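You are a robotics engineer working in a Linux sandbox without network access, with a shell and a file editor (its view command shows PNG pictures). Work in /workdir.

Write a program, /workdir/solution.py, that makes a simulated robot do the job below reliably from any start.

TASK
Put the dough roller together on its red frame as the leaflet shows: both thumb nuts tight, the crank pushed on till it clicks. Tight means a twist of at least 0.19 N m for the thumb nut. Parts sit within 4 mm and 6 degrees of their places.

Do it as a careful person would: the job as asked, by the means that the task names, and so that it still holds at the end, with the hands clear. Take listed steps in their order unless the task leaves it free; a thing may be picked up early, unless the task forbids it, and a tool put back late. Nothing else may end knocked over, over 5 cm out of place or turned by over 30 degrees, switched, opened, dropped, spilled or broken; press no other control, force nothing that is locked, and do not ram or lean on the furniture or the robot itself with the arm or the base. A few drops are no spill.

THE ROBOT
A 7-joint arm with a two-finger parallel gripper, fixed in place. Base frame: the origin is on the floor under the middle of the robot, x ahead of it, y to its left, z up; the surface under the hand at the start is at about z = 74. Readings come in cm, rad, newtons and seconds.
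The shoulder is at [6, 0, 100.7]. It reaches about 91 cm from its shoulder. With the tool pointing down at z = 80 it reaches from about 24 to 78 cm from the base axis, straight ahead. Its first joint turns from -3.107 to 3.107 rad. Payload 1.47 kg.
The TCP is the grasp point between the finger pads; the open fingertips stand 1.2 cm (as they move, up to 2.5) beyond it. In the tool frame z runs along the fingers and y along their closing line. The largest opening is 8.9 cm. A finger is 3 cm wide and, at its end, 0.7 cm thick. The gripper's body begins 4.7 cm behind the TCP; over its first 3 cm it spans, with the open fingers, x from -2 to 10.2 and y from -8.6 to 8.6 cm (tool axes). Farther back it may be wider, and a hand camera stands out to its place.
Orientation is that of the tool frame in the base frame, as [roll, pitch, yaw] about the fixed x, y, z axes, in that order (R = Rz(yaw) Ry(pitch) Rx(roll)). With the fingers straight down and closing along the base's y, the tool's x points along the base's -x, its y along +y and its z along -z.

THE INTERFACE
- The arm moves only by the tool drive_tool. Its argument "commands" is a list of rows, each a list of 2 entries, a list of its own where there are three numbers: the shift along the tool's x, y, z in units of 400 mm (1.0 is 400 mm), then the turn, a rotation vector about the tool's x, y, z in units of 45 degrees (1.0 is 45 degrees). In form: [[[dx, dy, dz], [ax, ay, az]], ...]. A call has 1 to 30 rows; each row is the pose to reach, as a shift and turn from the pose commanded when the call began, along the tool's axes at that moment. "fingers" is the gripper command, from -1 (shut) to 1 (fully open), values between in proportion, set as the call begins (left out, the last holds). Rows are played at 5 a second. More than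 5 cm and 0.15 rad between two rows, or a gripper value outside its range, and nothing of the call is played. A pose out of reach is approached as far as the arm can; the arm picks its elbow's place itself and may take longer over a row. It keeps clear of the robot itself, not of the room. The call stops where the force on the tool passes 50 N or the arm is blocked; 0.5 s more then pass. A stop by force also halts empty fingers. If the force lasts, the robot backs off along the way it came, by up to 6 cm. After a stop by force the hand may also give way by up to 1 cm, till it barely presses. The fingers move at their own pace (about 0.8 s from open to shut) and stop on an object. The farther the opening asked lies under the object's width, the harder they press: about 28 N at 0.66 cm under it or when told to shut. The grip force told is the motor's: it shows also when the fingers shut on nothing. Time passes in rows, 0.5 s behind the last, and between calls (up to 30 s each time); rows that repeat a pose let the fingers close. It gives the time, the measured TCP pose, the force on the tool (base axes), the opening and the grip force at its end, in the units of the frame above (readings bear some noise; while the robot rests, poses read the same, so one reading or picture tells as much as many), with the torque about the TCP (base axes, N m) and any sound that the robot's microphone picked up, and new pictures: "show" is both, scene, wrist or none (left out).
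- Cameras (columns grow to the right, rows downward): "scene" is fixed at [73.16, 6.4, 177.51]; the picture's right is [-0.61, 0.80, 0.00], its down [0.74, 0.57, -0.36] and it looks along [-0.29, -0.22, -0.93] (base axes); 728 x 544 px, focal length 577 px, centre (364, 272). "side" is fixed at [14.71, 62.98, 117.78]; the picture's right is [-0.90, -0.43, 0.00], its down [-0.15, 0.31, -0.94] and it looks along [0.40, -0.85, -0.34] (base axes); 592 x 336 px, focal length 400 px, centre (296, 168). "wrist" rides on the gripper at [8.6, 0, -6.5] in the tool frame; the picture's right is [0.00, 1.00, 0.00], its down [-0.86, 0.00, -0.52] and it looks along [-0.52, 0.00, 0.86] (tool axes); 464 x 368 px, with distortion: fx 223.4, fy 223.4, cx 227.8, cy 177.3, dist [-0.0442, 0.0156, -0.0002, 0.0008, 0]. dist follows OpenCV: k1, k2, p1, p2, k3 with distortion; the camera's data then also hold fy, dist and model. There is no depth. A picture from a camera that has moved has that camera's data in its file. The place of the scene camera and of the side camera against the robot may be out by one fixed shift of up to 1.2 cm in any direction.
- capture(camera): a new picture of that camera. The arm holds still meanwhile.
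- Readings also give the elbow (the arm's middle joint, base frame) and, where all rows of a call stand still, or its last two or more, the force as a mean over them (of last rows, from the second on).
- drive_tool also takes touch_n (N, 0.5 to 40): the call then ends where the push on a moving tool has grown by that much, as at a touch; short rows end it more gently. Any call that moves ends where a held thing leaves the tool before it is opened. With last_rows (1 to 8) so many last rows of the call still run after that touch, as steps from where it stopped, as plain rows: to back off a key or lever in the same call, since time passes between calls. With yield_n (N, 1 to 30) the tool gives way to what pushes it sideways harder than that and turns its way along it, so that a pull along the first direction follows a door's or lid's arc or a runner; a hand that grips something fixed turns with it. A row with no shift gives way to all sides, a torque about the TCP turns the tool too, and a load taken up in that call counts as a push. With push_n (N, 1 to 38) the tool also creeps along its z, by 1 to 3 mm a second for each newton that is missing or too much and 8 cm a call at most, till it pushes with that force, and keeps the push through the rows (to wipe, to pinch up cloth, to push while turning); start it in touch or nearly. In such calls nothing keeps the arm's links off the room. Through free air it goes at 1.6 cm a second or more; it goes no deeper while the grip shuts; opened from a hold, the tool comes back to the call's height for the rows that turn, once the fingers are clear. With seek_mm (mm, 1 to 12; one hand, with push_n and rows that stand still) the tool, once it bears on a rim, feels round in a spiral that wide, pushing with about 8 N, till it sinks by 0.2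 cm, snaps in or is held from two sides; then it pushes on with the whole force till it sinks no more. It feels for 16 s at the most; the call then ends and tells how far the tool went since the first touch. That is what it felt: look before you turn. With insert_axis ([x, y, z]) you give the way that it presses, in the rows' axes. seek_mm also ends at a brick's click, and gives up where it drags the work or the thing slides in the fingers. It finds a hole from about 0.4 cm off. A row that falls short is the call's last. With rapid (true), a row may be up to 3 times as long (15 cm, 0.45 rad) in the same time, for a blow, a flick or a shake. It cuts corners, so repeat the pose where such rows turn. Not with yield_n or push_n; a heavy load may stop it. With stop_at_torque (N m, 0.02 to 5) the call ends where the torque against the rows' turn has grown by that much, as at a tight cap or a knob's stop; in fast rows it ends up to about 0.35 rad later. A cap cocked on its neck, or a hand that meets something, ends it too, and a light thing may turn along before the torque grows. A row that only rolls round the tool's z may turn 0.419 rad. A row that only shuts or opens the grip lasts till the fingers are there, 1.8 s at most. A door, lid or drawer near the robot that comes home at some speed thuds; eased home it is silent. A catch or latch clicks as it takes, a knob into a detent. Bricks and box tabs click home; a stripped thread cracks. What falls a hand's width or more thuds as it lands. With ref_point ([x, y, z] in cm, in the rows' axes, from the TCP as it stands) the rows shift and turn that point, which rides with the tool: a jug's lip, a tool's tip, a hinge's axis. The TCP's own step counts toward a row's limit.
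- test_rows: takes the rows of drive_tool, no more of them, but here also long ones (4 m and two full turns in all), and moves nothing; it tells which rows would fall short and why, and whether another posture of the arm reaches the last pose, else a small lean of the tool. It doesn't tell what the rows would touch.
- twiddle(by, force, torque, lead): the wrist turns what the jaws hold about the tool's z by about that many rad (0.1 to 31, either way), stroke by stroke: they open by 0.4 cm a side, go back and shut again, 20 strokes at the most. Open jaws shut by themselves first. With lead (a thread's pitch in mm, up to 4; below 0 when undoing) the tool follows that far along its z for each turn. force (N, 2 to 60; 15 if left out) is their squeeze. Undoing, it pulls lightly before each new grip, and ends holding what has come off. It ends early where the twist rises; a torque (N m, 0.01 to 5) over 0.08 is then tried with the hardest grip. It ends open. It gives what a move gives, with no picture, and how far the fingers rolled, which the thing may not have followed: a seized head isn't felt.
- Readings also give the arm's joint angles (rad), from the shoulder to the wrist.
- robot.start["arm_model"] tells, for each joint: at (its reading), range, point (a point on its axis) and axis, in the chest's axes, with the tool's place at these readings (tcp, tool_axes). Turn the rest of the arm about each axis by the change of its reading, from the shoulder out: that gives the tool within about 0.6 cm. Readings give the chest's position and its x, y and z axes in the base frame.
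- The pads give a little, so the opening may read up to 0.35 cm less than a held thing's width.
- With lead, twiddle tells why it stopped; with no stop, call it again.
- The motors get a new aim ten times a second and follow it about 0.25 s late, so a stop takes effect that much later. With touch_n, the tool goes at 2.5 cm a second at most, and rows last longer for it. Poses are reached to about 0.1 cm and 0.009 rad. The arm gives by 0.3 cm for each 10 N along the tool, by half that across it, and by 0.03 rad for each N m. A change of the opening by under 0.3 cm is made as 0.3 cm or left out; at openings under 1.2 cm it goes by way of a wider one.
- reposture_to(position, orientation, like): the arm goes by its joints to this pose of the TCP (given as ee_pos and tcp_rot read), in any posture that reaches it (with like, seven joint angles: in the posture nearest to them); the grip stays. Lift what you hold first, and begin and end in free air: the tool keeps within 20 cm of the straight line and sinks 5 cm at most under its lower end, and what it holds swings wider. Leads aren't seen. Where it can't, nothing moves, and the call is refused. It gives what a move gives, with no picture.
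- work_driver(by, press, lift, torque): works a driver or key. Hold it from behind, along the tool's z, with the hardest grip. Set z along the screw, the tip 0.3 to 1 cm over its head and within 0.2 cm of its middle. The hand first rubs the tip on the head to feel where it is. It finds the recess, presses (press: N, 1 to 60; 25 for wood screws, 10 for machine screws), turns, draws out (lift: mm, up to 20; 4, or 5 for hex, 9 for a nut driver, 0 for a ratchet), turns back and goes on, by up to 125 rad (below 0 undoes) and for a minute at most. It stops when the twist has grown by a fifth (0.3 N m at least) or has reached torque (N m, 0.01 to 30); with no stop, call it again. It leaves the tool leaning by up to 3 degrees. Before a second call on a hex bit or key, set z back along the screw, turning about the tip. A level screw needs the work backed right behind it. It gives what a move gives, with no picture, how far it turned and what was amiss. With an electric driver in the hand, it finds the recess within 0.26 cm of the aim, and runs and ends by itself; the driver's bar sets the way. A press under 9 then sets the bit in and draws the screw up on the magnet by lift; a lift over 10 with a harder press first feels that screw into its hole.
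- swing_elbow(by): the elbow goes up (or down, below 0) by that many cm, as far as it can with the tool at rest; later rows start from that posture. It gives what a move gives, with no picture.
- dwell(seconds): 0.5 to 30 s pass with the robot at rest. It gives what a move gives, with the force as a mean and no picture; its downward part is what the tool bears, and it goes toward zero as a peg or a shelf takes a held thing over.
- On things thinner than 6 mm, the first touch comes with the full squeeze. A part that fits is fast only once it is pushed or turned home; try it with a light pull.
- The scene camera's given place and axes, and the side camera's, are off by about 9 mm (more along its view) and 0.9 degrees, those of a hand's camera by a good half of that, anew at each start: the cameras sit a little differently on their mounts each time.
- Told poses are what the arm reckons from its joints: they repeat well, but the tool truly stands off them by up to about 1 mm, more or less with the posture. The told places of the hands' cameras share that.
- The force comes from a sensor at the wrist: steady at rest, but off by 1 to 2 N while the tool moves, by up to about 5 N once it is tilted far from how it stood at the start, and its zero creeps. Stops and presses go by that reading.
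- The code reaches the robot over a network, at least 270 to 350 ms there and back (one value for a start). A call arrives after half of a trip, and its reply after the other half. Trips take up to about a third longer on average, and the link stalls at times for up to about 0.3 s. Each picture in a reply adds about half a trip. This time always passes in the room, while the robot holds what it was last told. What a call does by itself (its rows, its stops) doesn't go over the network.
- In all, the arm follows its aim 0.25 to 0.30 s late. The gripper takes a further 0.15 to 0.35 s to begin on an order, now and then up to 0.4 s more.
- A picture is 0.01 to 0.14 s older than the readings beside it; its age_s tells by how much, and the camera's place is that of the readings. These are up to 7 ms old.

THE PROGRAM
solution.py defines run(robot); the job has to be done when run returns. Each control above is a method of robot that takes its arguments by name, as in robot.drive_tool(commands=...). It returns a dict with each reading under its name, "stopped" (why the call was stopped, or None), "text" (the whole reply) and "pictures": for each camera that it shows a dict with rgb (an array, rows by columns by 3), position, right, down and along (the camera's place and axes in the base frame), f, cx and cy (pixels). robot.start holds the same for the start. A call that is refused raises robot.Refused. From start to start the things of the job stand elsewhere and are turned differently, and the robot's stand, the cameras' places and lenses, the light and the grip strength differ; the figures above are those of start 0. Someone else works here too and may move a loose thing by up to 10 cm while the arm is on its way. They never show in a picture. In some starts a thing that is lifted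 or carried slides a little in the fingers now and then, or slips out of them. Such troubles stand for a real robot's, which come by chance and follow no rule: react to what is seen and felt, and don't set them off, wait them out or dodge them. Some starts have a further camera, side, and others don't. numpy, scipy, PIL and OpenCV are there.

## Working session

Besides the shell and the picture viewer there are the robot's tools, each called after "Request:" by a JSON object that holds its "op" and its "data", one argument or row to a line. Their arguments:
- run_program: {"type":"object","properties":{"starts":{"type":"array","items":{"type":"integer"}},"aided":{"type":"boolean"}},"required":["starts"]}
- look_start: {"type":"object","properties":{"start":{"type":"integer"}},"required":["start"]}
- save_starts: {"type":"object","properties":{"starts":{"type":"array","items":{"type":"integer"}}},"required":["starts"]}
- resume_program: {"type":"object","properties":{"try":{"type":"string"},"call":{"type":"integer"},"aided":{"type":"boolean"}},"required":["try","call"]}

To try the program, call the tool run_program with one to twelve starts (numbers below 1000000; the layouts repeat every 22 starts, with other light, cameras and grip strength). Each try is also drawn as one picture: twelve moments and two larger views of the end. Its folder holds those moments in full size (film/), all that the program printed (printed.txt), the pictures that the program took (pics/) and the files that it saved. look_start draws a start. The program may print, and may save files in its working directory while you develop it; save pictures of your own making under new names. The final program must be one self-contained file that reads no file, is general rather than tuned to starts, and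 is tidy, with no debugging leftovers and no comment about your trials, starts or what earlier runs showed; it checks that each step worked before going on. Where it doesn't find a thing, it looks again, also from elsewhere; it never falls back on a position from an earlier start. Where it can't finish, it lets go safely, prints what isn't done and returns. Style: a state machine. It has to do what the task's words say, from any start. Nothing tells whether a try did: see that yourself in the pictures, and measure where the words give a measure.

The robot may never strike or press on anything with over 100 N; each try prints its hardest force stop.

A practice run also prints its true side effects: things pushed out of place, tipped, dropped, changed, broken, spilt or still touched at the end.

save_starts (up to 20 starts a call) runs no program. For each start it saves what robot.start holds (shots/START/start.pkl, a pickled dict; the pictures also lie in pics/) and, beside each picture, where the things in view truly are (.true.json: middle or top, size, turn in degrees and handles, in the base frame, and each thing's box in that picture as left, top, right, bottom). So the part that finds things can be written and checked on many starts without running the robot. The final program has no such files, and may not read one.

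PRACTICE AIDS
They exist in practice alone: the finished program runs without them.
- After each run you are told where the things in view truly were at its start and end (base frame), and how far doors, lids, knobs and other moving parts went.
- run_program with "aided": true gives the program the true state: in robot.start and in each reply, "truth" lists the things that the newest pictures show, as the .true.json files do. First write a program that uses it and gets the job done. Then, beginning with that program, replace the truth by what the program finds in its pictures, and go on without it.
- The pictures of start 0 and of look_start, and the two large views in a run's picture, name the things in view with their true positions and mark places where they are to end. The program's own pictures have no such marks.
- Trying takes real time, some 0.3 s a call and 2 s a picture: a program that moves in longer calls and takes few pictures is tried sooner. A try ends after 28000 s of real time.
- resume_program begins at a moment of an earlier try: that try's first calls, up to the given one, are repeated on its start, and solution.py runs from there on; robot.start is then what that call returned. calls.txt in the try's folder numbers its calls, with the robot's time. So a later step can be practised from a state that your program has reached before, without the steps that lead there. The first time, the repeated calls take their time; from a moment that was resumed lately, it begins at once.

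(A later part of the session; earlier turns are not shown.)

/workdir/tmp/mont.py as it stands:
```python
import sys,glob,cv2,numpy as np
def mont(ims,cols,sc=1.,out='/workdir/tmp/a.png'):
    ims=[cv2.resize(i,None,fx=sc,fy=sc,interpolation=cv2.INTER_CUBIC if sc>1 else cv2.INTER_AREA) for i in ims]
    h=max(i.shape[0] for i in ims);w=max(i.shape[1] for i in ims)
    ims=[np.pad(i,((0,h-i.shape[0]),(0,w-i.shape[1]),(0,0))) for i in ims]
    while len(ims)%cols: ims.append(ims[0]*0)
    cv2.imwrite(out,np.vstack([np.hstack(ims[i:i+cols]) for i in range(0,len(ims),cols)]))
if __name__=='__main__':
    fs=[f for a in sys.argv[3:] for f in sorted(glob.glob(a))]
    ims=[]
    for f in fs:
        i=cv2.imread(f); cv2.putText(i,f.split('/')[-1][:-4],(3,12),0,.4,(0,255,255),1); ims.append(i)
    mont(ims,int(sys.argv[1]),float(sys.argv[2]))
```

View /workdir/tmp/b.png

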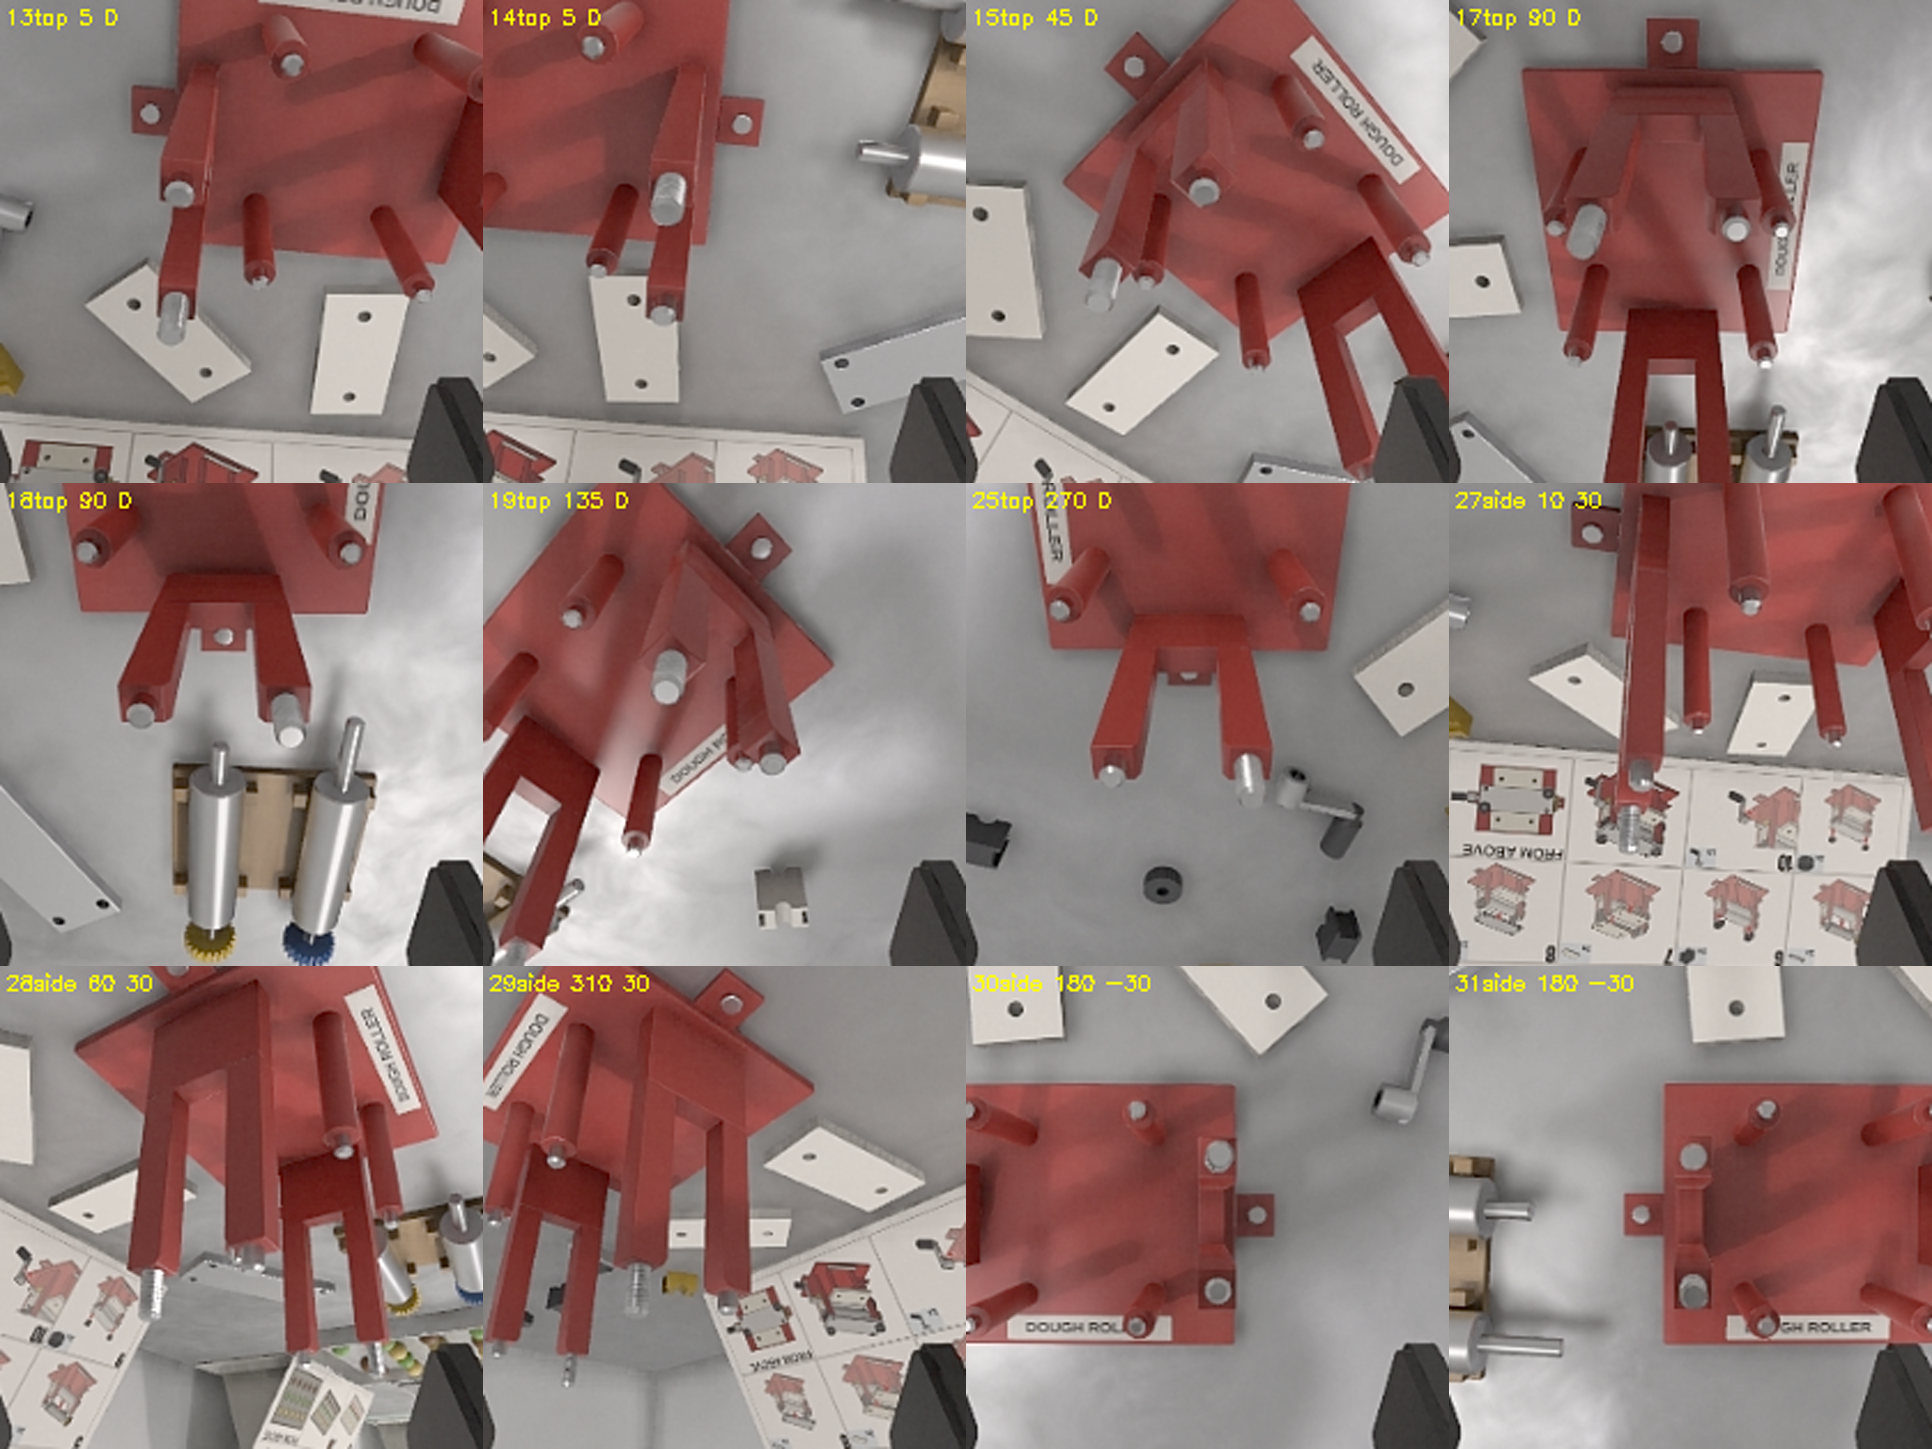

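```bash
mkdir -p /workdir/src; cd /workdir; cat > src/a_geometry.py <<'E'
"""Assembles the dough roller on its red frame. Lengths are in cm, angles in rad, forces in N."""
import copy
import itertools

import cv2
import numpy as np
from scipy import ndimage
from scipy.spatial.transform import Rotation

TABLE = 74.0
X, Y, Z = np.eye(3)
DEG = np.pi / 180


# ---------------------------------------------------------------- poses (4 x 4 matrices)

def pose(position=(0, 0, 0), turn=(0, 0, 0)):
    """The pose with this position and this rotation vector."""
    T = np.eye(4)
    T[:3, :3] = cv2.Rodrigues(np.array(turn, float))[0]
    T[:3, 3] = position
    return T


def flat(x, y, yaw, z=TABLE):
    return pose((x, y, z), (0, 0, yaw))


def inverse(T):
    U = np.eye(4)
    U[:3, :3] = T[:3, :3].T
    U[:3, 3] = -U[:3, :3] @ T[:3, 3]
    return U


def apply(T, points):
    return np.asarray(points, float) @ T[:3, :3].T + T[:3, 3]


def shifted(T, by):
    return pose(by) @ T


def raised(T, height):
    return shifted(T, Z * height)


def at_height(T, z):
    return raised(T, z - T[2, 3])


def turn_of(T):
    return Rotation.from_matrix(T[:3, :3]).as_rotvec()


def yaw_of(T):
    return np.arctan2(T[1, 0], T[0, 0])


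def wrap(angle, period=2 * np.pi):
    return (angle + period / 2) % period - period / 2


def norm(v):
    return np.linalg.norm(v, axis=-1)


def apart(A, B):
    return norm(A[:3, 3] - B[:3, 3])


def between(A, B, share):
    D = inverse(A) @ B
    return A @ pose(D[:3, 3] * share, turn_of(D) * share)


# ---------------------------------------------------------------- shapes

class Shape:
    """A body of boxes and axis-parallel cylinders, with sample points on its sharp edges."""

    def __init__(self, step=0.25):
        self.step = step
        self.lo, self.hi, self.round = np.zeros((0, 3)), np.zeros((0, 3)), np.zeros(0, int)
        self.points, self.tangents = np.zeros((0, 3)), np.zeros((0, 3))
        self.limbs = []

    def solid(self, x, y, z, round_about=-1):
        span = np.sort([x, y, z])
        self.lo, self.hi = np.vstack([self.lo, span[:, 0]]), np.vstack([self.hi, span[:, 1]])
        self.round = np.append(self.round, round_about)
        return span

    def samples(self, length):
        n = max(1, round(length / self.step))
        return (np.arange(n) + 0.5) / n

    def line(self, a, b):
        a, b = np.array(a, float), np.array(b, float)
        share = self.samples(norm(b - a))
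        self.points = np.vstack([self.points, a + np.outer(share, b - a)])
        self.tangents = np.vstack([self.tangents, np.tile((b - a) / norm(b - a), (len(share), 1))])

    def arc(self, axis, centre, radius, start=0.0, end=2 * np.pi):
        u, v = np.eye(3)[(axis + 1) % 3], np.eye(3)[(axis + 2) % 3]
        angle = start + (end - start) * self.samples(max(radius, 1.5 * self.step) * (end - start))[:, None]
        self.points = np.vstack([self.points, centre + radius * (np.cos(angle) * u + np.sin(angle) * v)])
        self.tangents = np.vstack([self.tangents, np.cos(angle) * v - np.sin(angle) * u])

    def box(self, x, y, z):
        span = self.solid(x, y, z)
        for axis in range(3):
            for i, j in itertools.product((0, 1), repeat=2):
                a = np.zeros(3)
                a[(axis + 1) % 3], a[(axis + 2) % 3] = span[(axis + 1) % 3, i], span[(axis + 2) % 3, j]
                self.line(a + np.eye(3)[axis] * span[axis, 0], a + np.eye(3)[axis] * span[axis, 1])

    def rod(self, axis, centre, radius, ends, rims=(True, True)):
        """A cylinder; `centre` holds its two other coordinates in x, y, z order."""
        span = [(c - radius, c + radius) for c in centre]
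        span.insert(axis, ends)
        self.solid(*span, round_about=axis)
        a, b = (np.insert(np.array(centre, float), axis, end) for end in ends)
        for end, rim in zip((a, b), rims):
            if rim:
                self.arc(axis, end, radius)
        self.limbs.append((a + np.outer(self.samples(norm(b - a)), b - a), np.eye(3)[axis], radius))

    def finish(self):
        """Drops the edge samples that lie where two solids join smoothly."""
        u = np.cross(self.tangents, np.eye(3)[np.argmin(abs(self.tangents), axis=1)])
        v = np.cross(self.tangents, u)
        filled = sum((self.distance(self.points + 0.02 * (i * u + j * v)) < 0).astype(int)
                     for i in (-1, 1) for j in (-1, 1))
        keep = (filled < 4) & ((filled != 2) | (abs(self.tangents).max(axis=1) < 1 - 1e-9))
        self.points, self.tangents = self.points[keep], self.tangents[keep]
        return self

    def distance(self, points):
        """Signed distance of points to the body."""
        half = (self.hi - self.lo) / 2
        d = points[:, None] - (self.hi + self.lo) / 2
        q = abs(d) - half
        for k in np.flatnonzero(self.round >= 0):
            i, j = (self.round[k] + 1) % 3, (self.round[k] + 2) % 3
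            q[:, k, i], q[:, k, j] = np.hypot(d[:, k, i], d[:, k, j]) - half[k, i], -1e3
        return (norm(np.maximum(q, 0)) + np.minimum(q.max(axis=2), 0)).min(axis=1)

    def hides(self, points, eye, grow=-0.03):
        """Whether the body, grown by `grow`, stands between the eye and each point."""
        ray = eye - points
        ray = np.where(abs(ray) < 1e-9, 1e-9, ray)[:, None]
        a, b = (self.lo - grow - points[:, None]) / ray, (self.hi + grow - points[:, None]) / ray
        near, far = np.maximum(np.minimum(a, b).max(axis=2), 0), np.minimum(np.maximum(a, b).min(axis=2), 1)
        for k in np.flatnonzero((self.round >= 0) & (near < far).any(axis=0)):
            across = np.arange(3) != self.round[k]
            radius = (self.hi[k] - self.lo[k])[across][0] / 2 + grow
            o, r = (points - (self.hi[k] + self.lo[k]) / 2)[:, across], ray[:, 0, across]
            mid = -(o * r).sum(axis=1) / (r * r).sum(axis=1)
            half = np.sqrt(np.maximum(radius ** 2 - norm(o + mid[:, None] * r) ** 2, 0)) / norm(r)
            near[:, k], far[:, k] = np.maximum(near[:, k], mid - half), np.minimum(far[:, k], mid + half)
        return (near < far).any(axis=1)

    def outline(self, eye):
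        """All edge samples for an eye at this place, the cylinders' limbs included."""
        points, tangents = [self.points], [self.tangents]
        for centres, axis, radius in self.limbs:
            to_eye = eye - centres[0]
            to_eye -= axis * (to_eye @ axis)
            cos = min(radius / max(norm(to_eye), 1e-6), 1.0)
            u = to_eye / max(norm(to_eye), 1e-6)
            for side in (-1, 1):
                points.append(centres + radius * (cos * u + side * np.sqrt(1 - cos ** 2) * np.cross(axis, u)))
                tangents.append(np.tile(axis, (len(centres), 1)))
        return np.vstack(points), np.vstack(tangents)

    def seen_from(self, eye):
        points, tangents = self.outline(eye)
        keep = ~self.hides(points, eye)
        return points[keep], tangents[keep]
E
cat > tmp/ba.py <<'E'
# offline measuring tool: fits model dimensions, pose and hand-eye to logged pictures
import sys,pickle,numpy as np,cv2
sys.path[:0]=['/workdir/src','/workdir/tmp']
from a_geometry import *
from mont import mont
from scipy.optimize import least_squares
np.set_printoptions(precision=3,suppress=True,linewidth=170)
class Pic:
    def __init__(s,p):
        s.rgb=p['rgb'];s.T=np.eye(4);s.T[:3,:3]=Rotation.from_matrix(np.array([p['right'],p['down'],p['along']]).T).as_matrix();s.T[:3,3]=p['position']
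        s.f,s.c,s.d=p['f'],np.array([p['cx'],p['cy']]),p.get('dist',np.zeros(5))
        im=s.rgb.astype('f4'); im=im/np.median(im.reshape(-1,3),0)
        s.im=cv2.GaussianBlur(im,(0,0),.6); s.red=(s.im[...,0]-(s.im[...,1]+s.im[...,2])/2)[...,None]
    def proj(s,Q,k=(0,0,0)):
        x,y=Q[:,0]/Q[:,2],Q[:,1]/Q[:,2];r=x*x+y*y;k1,k2,p1,p2,k3=s.d;g=1+r*(k1+r*k2)
        return np.c_[x*g+2*p1*x*y+p2*(r+2*x*x),y*g+p1*(r+2*y*y)+2*p2*x*y]*s.f*(1+k[0])+s.c+k[1:]
def search(im,uv,n,reach):
    o=np.arange(-reach-1,reach+1.01,.5);t=np.c_[-n[:,1],n[:,0]];pr=0
    for k in (-1,0,1):
        q=(uv[:,None]+o[None,:,None]*n[:,None]+k*t[:,None]).astype('f4')
        pr=pr+cv2.remap(im,q[...,0],q[...,1],cv2.INTER_CUBIC,borderMode=cv2.BORDER_REPLICATE).reshape(len(uv),len(o),-1)/3
    g=norm(pr[:,2:]-pr[:,:-2]);o=o[1:-1]
    pk=(g[:,1:-1]>=g[:,2:])&(g[:,1:-1]>g[:,:-2])
    sc=np.where(pk,g[:,1:-1]*np.exp(-.5*(o[1:-1]/reach)**2),0);i=sc.argmax(1)+1;a=np.arange(len(uv))
    l,m,r=g[a,i-1],g[a,i],g[a,i+1]
    return o[i]+.25*(l-r)/np.minimum(l-2*m+r,-1e-6),np.where(sc.max(1)>0,m,0)
FING=Shape();FING.solid((-1.7,1.7),(4.3,9),(-9,1.4));FING.solid((-1.7,1.7),(-4.3,-9),(-9,1.4));FING.solid((-2.2,2.2),(-9,9),(-12,-4.5))
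MOUNT=np.eye(4);MOUNT[:3,:3]=np.array([[0,1,0],[-.856,0,-.517],[-.517,0,.856]]).T;MOUNT[:3,3]=[8.6,0,-6.5]
def ba(pics,make,dims,place,x0,he,free_he=True,chan='im',reaches=(8,5,3,2,1.5,1.5),thr=.03,free=None,perview=0,intr=False,quiet=False,fing=FING):
    free=list(dims) if free is None else free
    nx=len(x0);nd=len(free);V=len(pics)
    x=np.r_[x0,[dims[k] for k in free],he,np.zeros(6*V if perview else 0)].astype(float);xi=x.copy()
    sig=np.r_[[5]*nx,[.5]*nd,([1]*3+[.05]*3) if free_he else [1e-5]*6,([.02,2,2] if intr else [1e-6]*3),np.tile([perview]*3+[perview/50]*3,V) if perview else []]
    def build(x,counts=None):
        d=dict(dims);d.update(zip(free,x[nx:nx+nd]))
        rec=[];orig=Shape.samples
        def sm(self,l):
            r=orig(self,l) if counts is None else counts[len(rec)];rec.append(r);return r
        Shape.samples=sm
        try: sh=make(d)
        finally: Shape.samples=orig
        return sh,rec
    def cam(x,i):
        h=x[nx+nd:];T=pics[i].T@pose(h[:3],h[3:6])
        if perview: T=T@pose(h[9+6*i:12+6*i],h[12+6*i:15+6*i])
        return T
    for reach in reaches:
        sh,cnt=build(x);obs=[]
        fin=copy.copy(sh).finish();good=np.array([tuple(p) in S for S in [set(map(tuple,fin.points))] for p in sh.points])
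        for i,p in enumerate(pics):
            C=cam(x,i);M=inverse(C)@place(x[:nx],i);eye=inverse(M)[:3,3]
            P,T=sh.outline(eye);ok=~sh.hides(P,eye);ok[:len(good)]&=good
            Q=apply(M,P);k=x[nx+nd+6:nx+nd+9];uv=p.proj(Q,k);t=p.proj(apply(M,P+.01*T),k)-uv;ok&=norm(t)/.01>.25*p.f/Q[:,2];t/=norm(t)[:,None]+1e-9
            if fing is not None: ok&=~fing.hides(apply(MOUNT,Q),MOUNT[:3,3],.5)
            ok&=(uv>8).all(1)&(uv<np.array(p.rgb.shape[1::-1])-8).all(1)&(Q[:,2]>2)
            idx=np.flatnonzero(ok);n=np.c_[-t[idx,1],t[idx,0]]
            if len(idx)==0: obs.append((idx,uv[idx],n));continue
            o,g=search(getattr(p,chan),uv[idx],n,reach);m=g>thr
            obs.append((idx[m],uv[idx][m]+o[m,None]*n[m],n[m]))
        def res(x,s=None,only=None):
            s=s or build(x,cnt)[0];out=[]
            for i,p in enumerate(pics):
                idx,uv,n=obs[i]
                if only is not None and i!=only: out.append(base[i]);continue
                M=inverse(cam(x,i))@place(x[:nx],i);P=s.outline(inverse(M)[:3,3])[0][idx]
                out.append(((p.proj(apply(M,P),x[nx+nd+6:nx+nd+9])-uv)*n).sum(1))
            return out
        base=res(x,sh);r0=np.concatenate(base)
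        J=np.stack([(np.concatenate(res(x+1e-4*e,None if nx<=j<nx+nd else sh,(j-nx-nd-9)//6 if j>=nx+nd+9 else None))-r0)/1e-4 for j,e in enumerate(np.eye(len(x)))],1)
        dx=np.zeros(len(x))
        for c in (reach,reach/2,reach/3,reach/4,reach/4):
            r=r0+J@dx;w=1/(1+(r/c)**2)**2
            H=J.T@(J*w[:,None])+np.diag(1/sig**2);dx=-np.linalg.solve(H,J.T@(w*r0)+(x-xi)/sig**2)
        x=x+dx
        if not quiet: print(reach,len(r),'med',np.median(abs(r)).round(3),x[:nx],x[nx+nd:nx+nd+9])
    d=dict(dims);d.update(zip(free,x[nx:nx+nd]));sd=np.sqrt(np.diag(np.linalg.inv(H)))
    print('pose',x[:nx],'he',x[nx+nd:nx+nd+9],'med',np.median(abs(r)).round(3));print({k:round(float(d[k]),3) for k in free})
    if perview and not quiet: print('perview',x[nx+nd+9:].reshape(-1,6).std(0))
    sh=make(d).finish();ims=[]
    for i,p in enumerate(pics):
        M=inverse(cam(x,i))@place(x[:nx],i);P,T=sh.seen_from(inverse(M)[:3,3]);uv=p.proj(apply(M,P),x[nx+nd+6:nx+nd+9])
        lo=np.clip(uv.min(0)-8,0,300).astype(int);hi=np.clip(uv.max(0)+8,lo+20,p.rgb.shape[1::-1]).astype(int);k=460/max(hi-lo)
        im=cv2.resize((255*(p.rgb[lo[1]:hi[1],lo[0]:hi[0],::-1]/255.)**.7).astype('u1'),None,fx=k,fy=k,interpolation=cv2.INTER_CUBIC)
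        for q in ((uv-lo+.5)*k-.5): cv2.circle(im,(int(q[0]*8),int(q[1]*8)),6,(0,255,0),-1,cv2.LINE_AA,3)
        ims.append(im)
    return x[:nx],d,x[nx+nd:nx+nd+9],ims
E
cat > tmp/fr.py <<'E'
from ba import *
def frame(d):
    s=Shape(.5)
    s.box((-d['bx'],d['bx']),(-d['by'],d['by']),(0,d['bz']))
    for v in (-1,1):
        s.box((-d['tx'],d['tx']),(v*d['by'],v*d['ty']),(0,d['tz']))
        s.rod(2,(0,v*d['sy']),d['sr'],(d['tz'],d['sz']),(False,True))
        y=(v*(d['fy']-d['ft']),v*(d['fy']+d['ft']))
        s.box((-d['pi'],d['pi']),y,(d['bz'],d['br']))
        for u in (-1,1):
            s.box((u*d['pi'],u*d['po']),y,(d['bz'],d['pz']))
            s.rod(2,(u*d['qx'],v*d['fy']),d['studr'] if u!=v else d['pinr'],(d['pz'],d['stud'] if u!=v else d['pin']),(False,True))
            s.rod(2,(u*d['lx'],v*d['ly']),d['lr'],(d['bz'],d['lz']))
            s.rod(2,(u*d['lx'],v*d['ly']),d['lpr'],(d['lz'],d['lp']),(False,True))
    return s
D=dict(bx=7.2,by=8.2,bz=.6,tx=1.2,ty=10.4,tz=.3,sy=9.4,sr=.5,sz=.6,fy=6.7,ft=.6,pi=1.1,po=2.5,br=5,pz=12.5,qx=1.8,studr=.4,pinr=.4,stud=14.5,pin=13.3,lx=4.7,ly=3.3,lr=.6,lz=7.5,lpr=.33,lp=8.2)
if __name__=='__main__':
    L=pickle.load(open('/workdir/runs/007_start11/log.pkl','rb'))
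    pics=[Pic(l['pictures']['wrist']) for l in L]
    place=lambda x,i:flat(*x)
    x,d,he,ims=ba(pics[:13],frame,D,place,[55.8,-12.5,0],np.zeros(9),chan='red',reaches=(14,14,10,10,7,7,5,3),thr=.06,free=['bx','by','fy','pz','ty'])
    x,d,he,ims=ba(pics,frame,d,place,x,he,chan='im',reaches=(8,6,5,4,3,2,2,1.5))
    pickle.dump((x,d,he),open('fr.pkl','wb'))
    mont([ims[i] for i in (0,1,2,4,13,15,17,18,27,28,29,30)],4)
E
cd tmp; time python3 fr.py
```

```text
14 6935 med 3.724 [ 55.768 -12.948  -0.104] [ 0.932 -0.117  0.057  0.004 -0.02   0.092  0.    -0.     0.   ]
14 7353 med 2.244 [ 55.756 -13.205  -0.033] [ 0.615 -0.166  0.561  0.005 -0.     0.024  0.    -0.     0.   ]
10 6958 med 1.157 [ 55.815 -13.248   0.005] [ 0.437 -0.13   1.025  0.009  0.009 -0.009  0.     0.    -0.   ]
10 6763 med 1.082 [ 55.82  -13.247   0.009] [ 0.421 -0.122  1.166  0.01   0.01  -0.014  0.    -0.    -0.   ]
7 6160 med 0.853 [ 55.819 -13.249   0.01 ] [ 0.401 -0.108  1.244  0.011  0.011 -0.014  0.    -0.    -0.   ]
7 6127 med 0.837 [ 55.819 -13.249   0.01 ] [ 0.398 -0.101  1.263  0.011  0.011 -0.014  0.    -0.    -0.   ]
5 5641 med 0.674 [ 55.816 -13.248   0.01 ] [ 0.409 -0.099  1.317  0.012  0.011 -0.014  0.     0.    -0.   ]
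3 5092 med 0.555 [ 55.812 -13.246   0.009] [ 0.422 -0.101  1.418  0.012  0.01  -0.013  0.     0.    -0.   ]
pose [ 55.812 -13.246   0.009] he [ 0.422 -0.101  1.418  0.012  0.01  -0.013  0.     0.    -0.   ] med 0.555
{'bx': 6.909, 'by': 7.661, 'fy': 6.306, 'pz': 12.597, 'ty': 9.794}
8 19212 med 0.988 [ 55.806 -13.276   0.002] [ 0.511 -0.193  0.341  0.005  0.007 -0.007 -0.    -0.    -0.   ]
6 19218 med 0.362 [ 55.8   -13.287   0.001] [ 0.529 -0.308  0.13   0.     0.006 -0.007  0.    -0.    -0.   ]
5 20298 med 0.323 [ 55.799 -13.287   0.001] [ 0.529 -0.307  0.114  0.     0.006 -0.007  0.    -0.    -0.   ]
4 18863 med 0.3 [ 55.799 -13.287   0.001] [ 0.53  -0.315  0.116 -0.     0.006 -0.007  0.    -0.    -0.   ]
3 18618 med 0.272 [ 55.799 -13.287   0.001] [ 0.53  -0.319  0.121 -0.     0.006 -0.007  0.    -0.    -0.   ]
2 18466 med 0.248 [ 55.798 -13.288   0.001] [ 0.529 -0.32   0.126 -0.     0.006 -0.006  0.    -0.    -0.   ]
2 18442 med 0.247 [ 55.798 -13.287   0.001] [ 0.529 -0.32   0.126 -0.     0.006 -0.006  0.    -0.    -0.   ]
1.5 18178 med 0.234 [ 55.798 -13.288   0.001] [ 0.528 -0.323  0.128 -0.     0.006 -0.006  0.    -0.    -0.   ]
pose [ 55.798 -13.288   0.001] he [ 0.528 -0.323  0.128 -0.     0.006 -0.006  0.    -0.    -0.   ] med 0.234
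{'bx': 7.183, 'by': 7.973, 'bz': 0.704, 'tx': 1.213, 'ty': 10.204, 'tz': 0.193, 'sy': 9.579, 'sr': 0.641, 'sz': 0.381, 'fy': 6.606, 'ft': 0.576, 'pi': 1.263, 'po': 2.69, 'br': 5.187, 'pz': 12.91, 'qx': 1.983, 'studr': 0.396, 'pinr': 0.37, 'stud': 14.482, 'pin': 13.609, 'lx': 4.391, 'ly': 3.5, 'lr': 0.668, 'lz': 8.597, 'lpr': 0.33, 'lp': 8.2}
real	0m17.874s
user	0m19.400s
sys	0m0.240s
```

View /workdir/tmp/a.png

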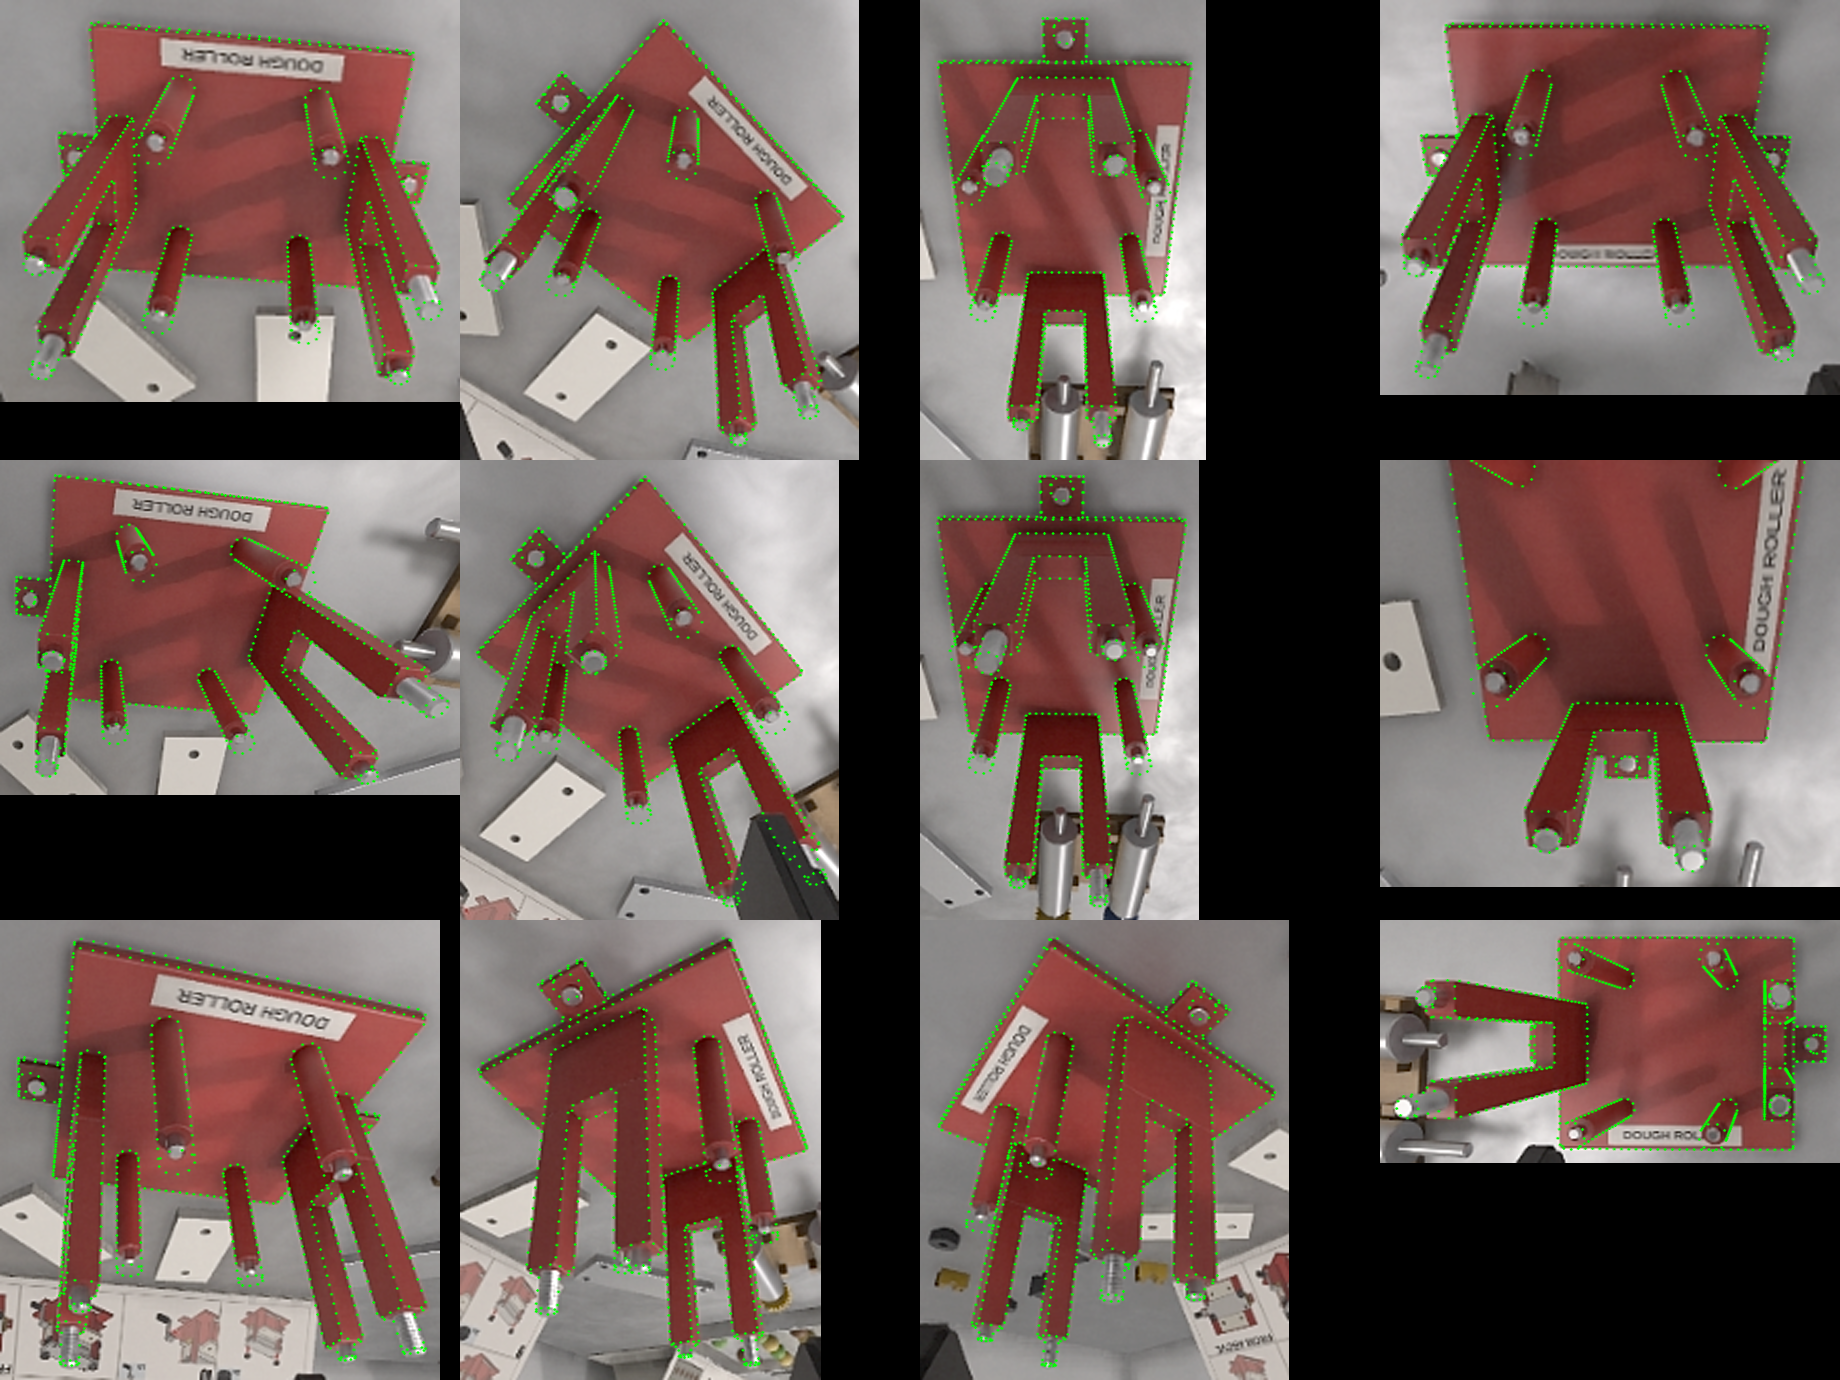

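```bash
cd /workdir/tmp; cat > fr2.py <<'E'
from fr import *
L=pickle.load(open('/workdir/runs/007_start11/log.pkl','rb'))
pics=[Pic(l['pictures']['wrist']) for l in L]
place=lambda x,i:flat(*x)
x,d,he=pickle.load(open('fr.pkl','rb'));d.update(lz=7.9,lp=8.5,lpr=.3,sr=.45,sy=9.2,sz=.6,tz=.3,stud=14.7)
x,d,he,ims=ba(pics,frame,d,place,x,he,reaches=(3,2,2,1.5,1.5),quiet=True)
pickle.dump((x,d,he),open('fr2.pkl','wb'))
ba(pics,frame,d,place,x,he,reaches=(2,1.5,1.5),intr=True,quiet=True)
ba(pics,frame,d,place,x,he,reaches=(2,1.5,1.5),chan='red',thr=.06,quiet=True)
x,d,he,ims=ba(pics,frame,d,place,x,he,reaches=(2,1.5,1.5),perview=.05)
def zoom(i,pt,r=22):
    p=pics[i];M=inverse(p.T@pose(he[:3],he[3:6]))@flat(*x);c=p.proj(apply(M,[pt]))[0].astype(int)
    im=cv2.resize((255*(p.rgb[c[1]-r:c[1]+r,c[0]-r:c[0]+r,::-1]/255.)**.7).astype('u1'),None,fx=7,fy=7,interpolation=cv2.INTER_CUBIC)
    return im
mont([zoom(i,pt) for i,pt in [(25,(-2,-6.6,13.3)),(25,(2,-6.6,13.6)),(18,(-2,6.6,13.6)),(18,(2,6.6,13.3)),(28,(2,-6.6,13.6)),(29,(-2,6.6,13.6)),(29,(2,6.6,13.3)),(27,(-4.4,-3.5,8)),(28,(-4.4,-3.5,8)),(14,(-2,6.6,13.6))]],5)
E
python3 fr2.py
```

```text
pose [ 55.798 -13.286   0.001] he [ 0.528 -0.315  0.125 -0.     0.006 -0.007  0.    -0.    -0.   ] med 0.228
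{'bx': 7.183, 'by': 7.973, 'bz': 0.707, 'tx': 1.213, 'ty': 10.207, 'tz': 0.205, 'sy': 9.222, 'sr': 0.446, 'sz': 0.646, 'fy': 6.605, 'ft': 0.576, 'pi': 1.263, 'po': 2.69, 'br': 5.19, 'pz': 12.914, 'qx': 1.982, 'studr': 0.396, 'pinr': 0.37, 'stud': 14.489, 'pin': 13.615, 'lx': 4.396, 'ly': 3.5, 'lr': 0.673, 'lz': 7.344, 'lpr': 0.33, 'lp': 8.068}
pose [ 55.798 -13.286   0.001] he [ 0.522 -0.328  0.156  0.001  0.004 -0.007 -0.001 -0.492 -0.435] med 0.224
{'bx': 7.185, 'by': 7.974, 'bz': 0.715, 'tx': 1.213, 'ty': 10.209, 'tz': 0.212, 'sy': 9.224, 'sr': 0.446, 'sz': 0.65, 'fy': 6.605, 'ft': 0.576, 'pi': 1.263, 'po': 2.689, 'br': 5.197, 'pz': 12.912, 'qx': 1.982, 'studr': 0.397, 'pinr': 0.37, 'stud': 14.479, 'pin': 13.61, 'lx': 4.396, 'ly': 3.5, 'lr': 0.673, 'lz': 7.344, 'lpr': 0.33, 'lp': 8.069}
pose [ 55.794 -13.283   0.001] he [ 0.53  -0.304  0.127  0.001  0.006 -0.006  0.    -0.    -0.   ] med 0.203
{'bx': 7.198, 'by': 7.985, 'bz': 0.64, 'tx': 1.192, 'ty': 10.209, 'tz': 0.231, 'sy': 9.225, 'sr': 0.457, 'sz': 0.578, 'fy': 6.609, 'ft': 0.578, 'pi': 1.267, 'po': 2.684, 'br': 5.146, 'pz': 12.91, 'qx': 1.98, 'studr': 0.398, 'pinr': 0.367, 'stud': 14.473, 'pin': 13.58, 'lx': 4.408, 'ly': 3.498, 'lr': 0.693, 'lz': 7.27, 'lpr': 0.324, 'lp': 8.033}
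2 19593 med 0.191 [ 55.801 -13.294   0.002] [ 0.523 -0.379  0.183 -0.001  0.007 -0.008  0.    -0.    -0.   ]
1.5 19569 med 0.179 [ 55.803 -13.292   0.002] [ 0.525 -0.381  0.185 -0.001  0.007 -0.007  0.    -0.    -0.   ]
1.5 19579 med 0.179 [ 55.803 -13.292   0.002] [ 0.525 -0.381  0.185 -0.001  0.007 -0.007  0.    -0.    -0.   ]
pose [ 55.803 -13.292   0.002] he [ 0.525 -0.381  0.185 -0.001  0.007 -0.007  0.    -0.    -0.   ] med 0.179
{'bx': 7.186, 'by': 7.982, 'bz': 0.612, 'tx': 1.222, 'ty': 10.217, 'tz': 0.126, 'sy': 9.228, 'sr': 0.447, 'sz': 0.54, 'fy': 6.61, 'ft': 0.579, 'pi': 1.267, 'po': 2.69, 'br': 5.079, 'pz': 12.817, 'qx': 1.983, 'studr': 0.397, 'pinr': 0.373, 'stud': 14.397, 'pin': 13.517, 'lx': 4.401, 'ly': 3.501, 'lr': 0.674, 'lz': 7.239, 'lpr': 0.331, 'lp': 7.97}
perview [0.012 0.019 0.018 0.    0.    0.   ]
```

View /workdir/tmp/a.png

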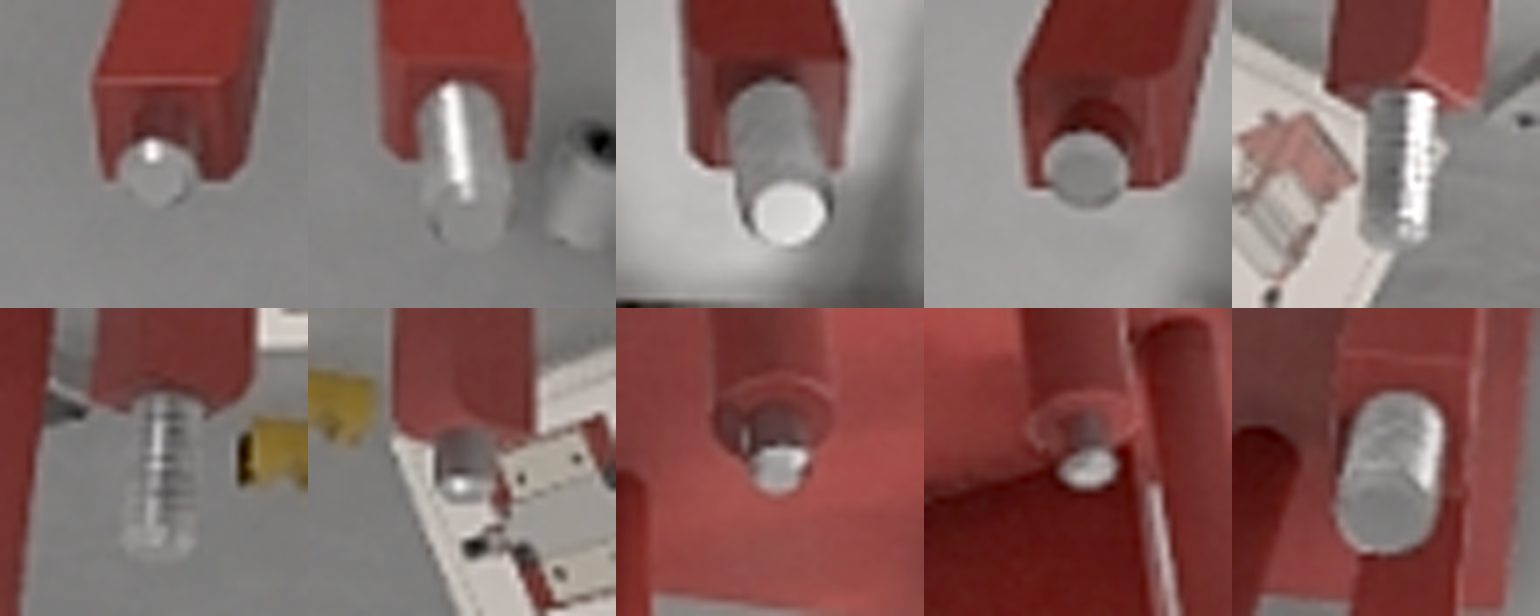

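```bash
cd /workdir/tmp; cat > pa.py <<'E'
from ba import *
L=pickle.load(open('/workdir/runs/006_start11/log.pkl','rb'))
L7=pickle.load(open('/workdir/runs/007_start11/log.pkl','rb'))
he=pickle.load(open('fr2.pkl','rb'))[2]
def block(up,dn):
  def mk(d):
    s=Shape(.15);a,b,g,w,h,r=d['a'],d['b'],d['g'],d['w'],d['h'],d['r']
    top,bot=h-(r if up else 0),(r if dn else 0)
    s.solid((-r,r),(-b,b),(bot,top))
    for u in (-1,1):
        s.solid((u*r,u*w),(-b,b),(0,h))
        for v in (-1,1): s.solid((u*w,u*a),(v*g,v*b),(0,h))
        for z,sad in ((0,dn),(h,up)):
            s.line((u*w,-g,z),(u*w,g,z))
            if sad: s.line((u*r,-b,z),(u*r,b,z))
            for v in (-1,1):
                s.line((u*w,v*g,z),(u*a,v*g,z));s.line((u*a,v*g,z),(u*a,v*b,z));s.line((u*a,v*b,z),(u*r if sad else 0,v*b,z))
        for v in (-1,1):
            for p in ((w,g),(a,g),(a,b)): s.line((u*p[0],v*p[1],0),(u*p[0],v*p[1],h))
        if up: s.arc(1,(0,u*b,h),r,np.pi/2,1.5*np.pi)
        if dn: s.arc(1,(0,u*b,0),r,-np.pi/2,.5*np.pi)
    return s
  return mk
def nut(d):
    s=Shape(.15);s.rod(2,(0,0),d['r'],(0,d['h']));s.arc(2,(0,0,d['h']),d['i']);return s
def crank(d):
    s=Shape(.15)
    s.rod(1,(0,0),d['hr'],(0,d['hl']));s.arc(1,(0,d['hl'],0),d['bore'])
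    s.box((0,d['L']),(d['a0'],d['a1']),(-d['aw'],d['aw']))
    s.rod(1,(d['L'],0),d['er'],(d['e0'],d['a1']))
    s.rod(1,(d['L'],0),d['kr'],(d['k0'],d['k1']))
    return s
def roller(d):
    s=Shape(.3)
    s.rod(1,(0,0),d['r'],(-d['l'],d['l']));s.rod(1,(0,0),d['ar'],(-d['end'],-d['l']),(True,False));s.rod(1,(0,0),d['ar'],(d['l'],d['g0']),(False,False));s.rod(1,(0,0),d['gr'],(d['g0'],d['g1']))
    return s
def board(n):
  def mk(d):
    s=Shape(.3);s.box((-d['a'],d['a']),(-d['b'],d['b']),(0,d['h']))
    for v in (-1,1):
        for u in ((d['off'],) if n==2 else (-d['hx'],d['hx'])): s.arc(2,(u,v*d['hy'],d['h']),d['r'])
    return s
  return mk
P=lambda n,L=L:[Pic(l['pictures']['wrist']) for l in L if l['tag'].startswith(n)]
if __name__=='__main__':
  out=[]
  def go(pics,mk,d,x,z=TABLE,reaches=(5,4,3,2,2,1.5,1.5),free=None,fz=False):
    x,d,_,ims=ba(pics,mk,d,(lambda x,i:flat(*x,z)) if not fz else (lambda x,i:flat(*x)),x if not fz else x+[z],he,False,reaches=reaches,quiet=True,free=free,perview=.02);out.extend(ims[:3]);print(np.degrees(x[2]))
  B=dict(a=1.6,b=.95,g=.65,w=1.2,r=.5)
  go(P('spacer'),block(1,1),dict(B,h=3.5),[38.2,-8.4,np.radians(142+90)],fz=True)
  go(P('top b'),block(0,1),dict(B,h=2.4),[42.3,-34.4,np.radians(-108+90)],fz=True)
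  go(P('brass'),block(1,0),dict(B,h=1.8),[58,-50,0],free=list(B))
  go(P('thumb'),nut,dict(r=1.25,h=1.5,i=.4),[53.9,-38.6,0],fz=True)
  a=np.radians(-15);c=apply(flat(63.7,-32.3,a),[-2.2,1,0])
  go(P('crank'),crank,dict(hr=.9,hl=1.6,bore=.5,L=4.5,a0=0,a1=.5,aw=.6,er=.6,e0=-.2,kr=.85,k0=-3.5,k1=-.3),[c[0],c[1],a],74.9,(10,8,6,4,3,2,2,1.5),fz=True)
  go(P('long'),roller,dict(r=1.7,l=5.5,ar=.5,end=9.9,g0=8,g1=8.8,gr=1.8),[49.4,9.5,np.radians(-3)],76.4,(10,8,6,4,3,2,2,1.5),fz=True)
  go(P('long'),roller,dict(r=1.7,l=5.5,ar=.5,end=7.9,g0=8,g1=8.8,gr=1.8),[56.4,9.1,np.radians(-3)],76.4,(10,8,6,4,3,2,2,1.5),fz=True)
  go(P('',L7),board(2),dict(a=2.5,b=5.2,h=1,off=0,hy=3.5,r=.45),[70.5,-9.2,np.radians(-175+90)],fz=True)
  go(P('',L7),board(2),dict(a=2.5,b=5.2,h=1,off=0,hy=3.5,r=.45),[70.0,-21.1,np.radians(42+90)],fz=True)
  go(P('',L7)[:13]+P('long'),board(4),dict(a=2.7,b=7.8,h=1,hx=2,hy=6.6,r=.5),[69.4,10.8,np.radians(119+90)],fz=True)
  mont(out,7,.62)
E
python3 pa.py
```

```text
pose [38.156 -8.238  4.042 74.026] he [ 0.528 -0.315  0.125 -0.     0.006 -0.007  0.    -0.    -0.   ] med 0.077
{'a': 1.603, 'b': 0.953, 'g': 0.641, 'w': 1.207, 'r': 0.534, 'h': 3.493}
231.56959836430346
pose [ 42.26  -34.197  -0.312  74.047] he [ 0.528 -0.315  0.125 -0.     0.006 -0.007  0.    -0.    -0.   ] med 0.096
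{'a': 1.598, 'b': 0.953, 'g': 0.645, 'w': 1.206, 'r': 0.524, 'h': 2.389}
-17.873459377365673
pose [ 57.969 -49.841  -0.004] he [ 0.528 -0.315  0.125 -0.     0.006 -0.007  0.    -0.    -0.   ] med 0.079
{'a': 1.604, 'b': 0.956, 'g': 0.652, 'w': 1.215, 'r': 0.537}
-0.2554561161392987
pose [ 53.917 -38.497   0.059  74.455] he [ 0.528 -0.315  0.125 -0.     0.006 -0.007  0.    -0.    -0.   ] med 0.103
{'r': 1.307, 'h': 1.081, 'i': 0.416}
3.3926442651384883
pose [ 61.698 -30.869  -0.267  74.933] he [ 0.528 -0.315  0.125 -0.     0.006 -0.007  0.    -0.    -0.   ] med 0.285
{'hr': 0.899, 'hl': 1.881, 'bore': 0.5, 'L': 4.422, 'a0': 0.457, 'a1': 0.461, 'aw': 0.076, 'er': 0.387, 'e0': 0.482, 'kr': 0.848, 'k0': -3.207, 'k1': 0.052}
-15.32200909512489
pose [49.379  9.618 -0.053 76.4  ] he [ 0.528 -0.315  0.125 -0.     0.006 -0.007  0.    -0.    -0.   ] med 0.197
{'r': 1.6, 'l': 5.408, 'ar': 0.486, 'end': 9.703, 'g0': 7.917, 'g1': 8.779, 'gr': 1.81}
-3.0484628196372614
pose [56.358  9.21  -0.053 76.419] he [ 0.528 -0.315  0.125 -0.     0.006 -0.007  0.    -0.    -0.   ] med 0.213
{'r': 1.604, 'l': 5.403, 'ar': 0.068, 'end': 7.676, 'g0': 7.891, 'g1': 8.774, 'gr': 1.789}
-3.033479233086377
pose [70.489 -8.959 -1.488 74.997] he [ 0.528 -0.315  0.125 -0.     0.006 -0.007  0.    -0.    -0.   ] med 0.066
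{'a': 2.497, 'b': 5.203, 'h': 0.001, 'off': 0.0, 'hy': 3.5, 'r': 0.45}
-85.2803459278651
pose [ 70.055 -20.931   2.301  74.986] he [ 0.528 -0.315  0.125 -0.     0.006 -0.007  0.    -0.    -0.   ] med 0.055
{'a': 2.5, 'b': 5.199, 'h': 0.0, 'off': 0.0, 'hy': 3.5, 'r': 0.45}
131.84442336501314
pose [69.41  11.021  3.641 74.085] he [ 0.528 -0.315  0.125 -0.     0.006 -0.007  0.    -0.    -0.   ] med 0.125
{'a': 2.716, 'b': 7.789, 'h': 0.932, 'hx': 1.988, 'hy': 6.596, 'r': 0.449}
208.60498852252073
```

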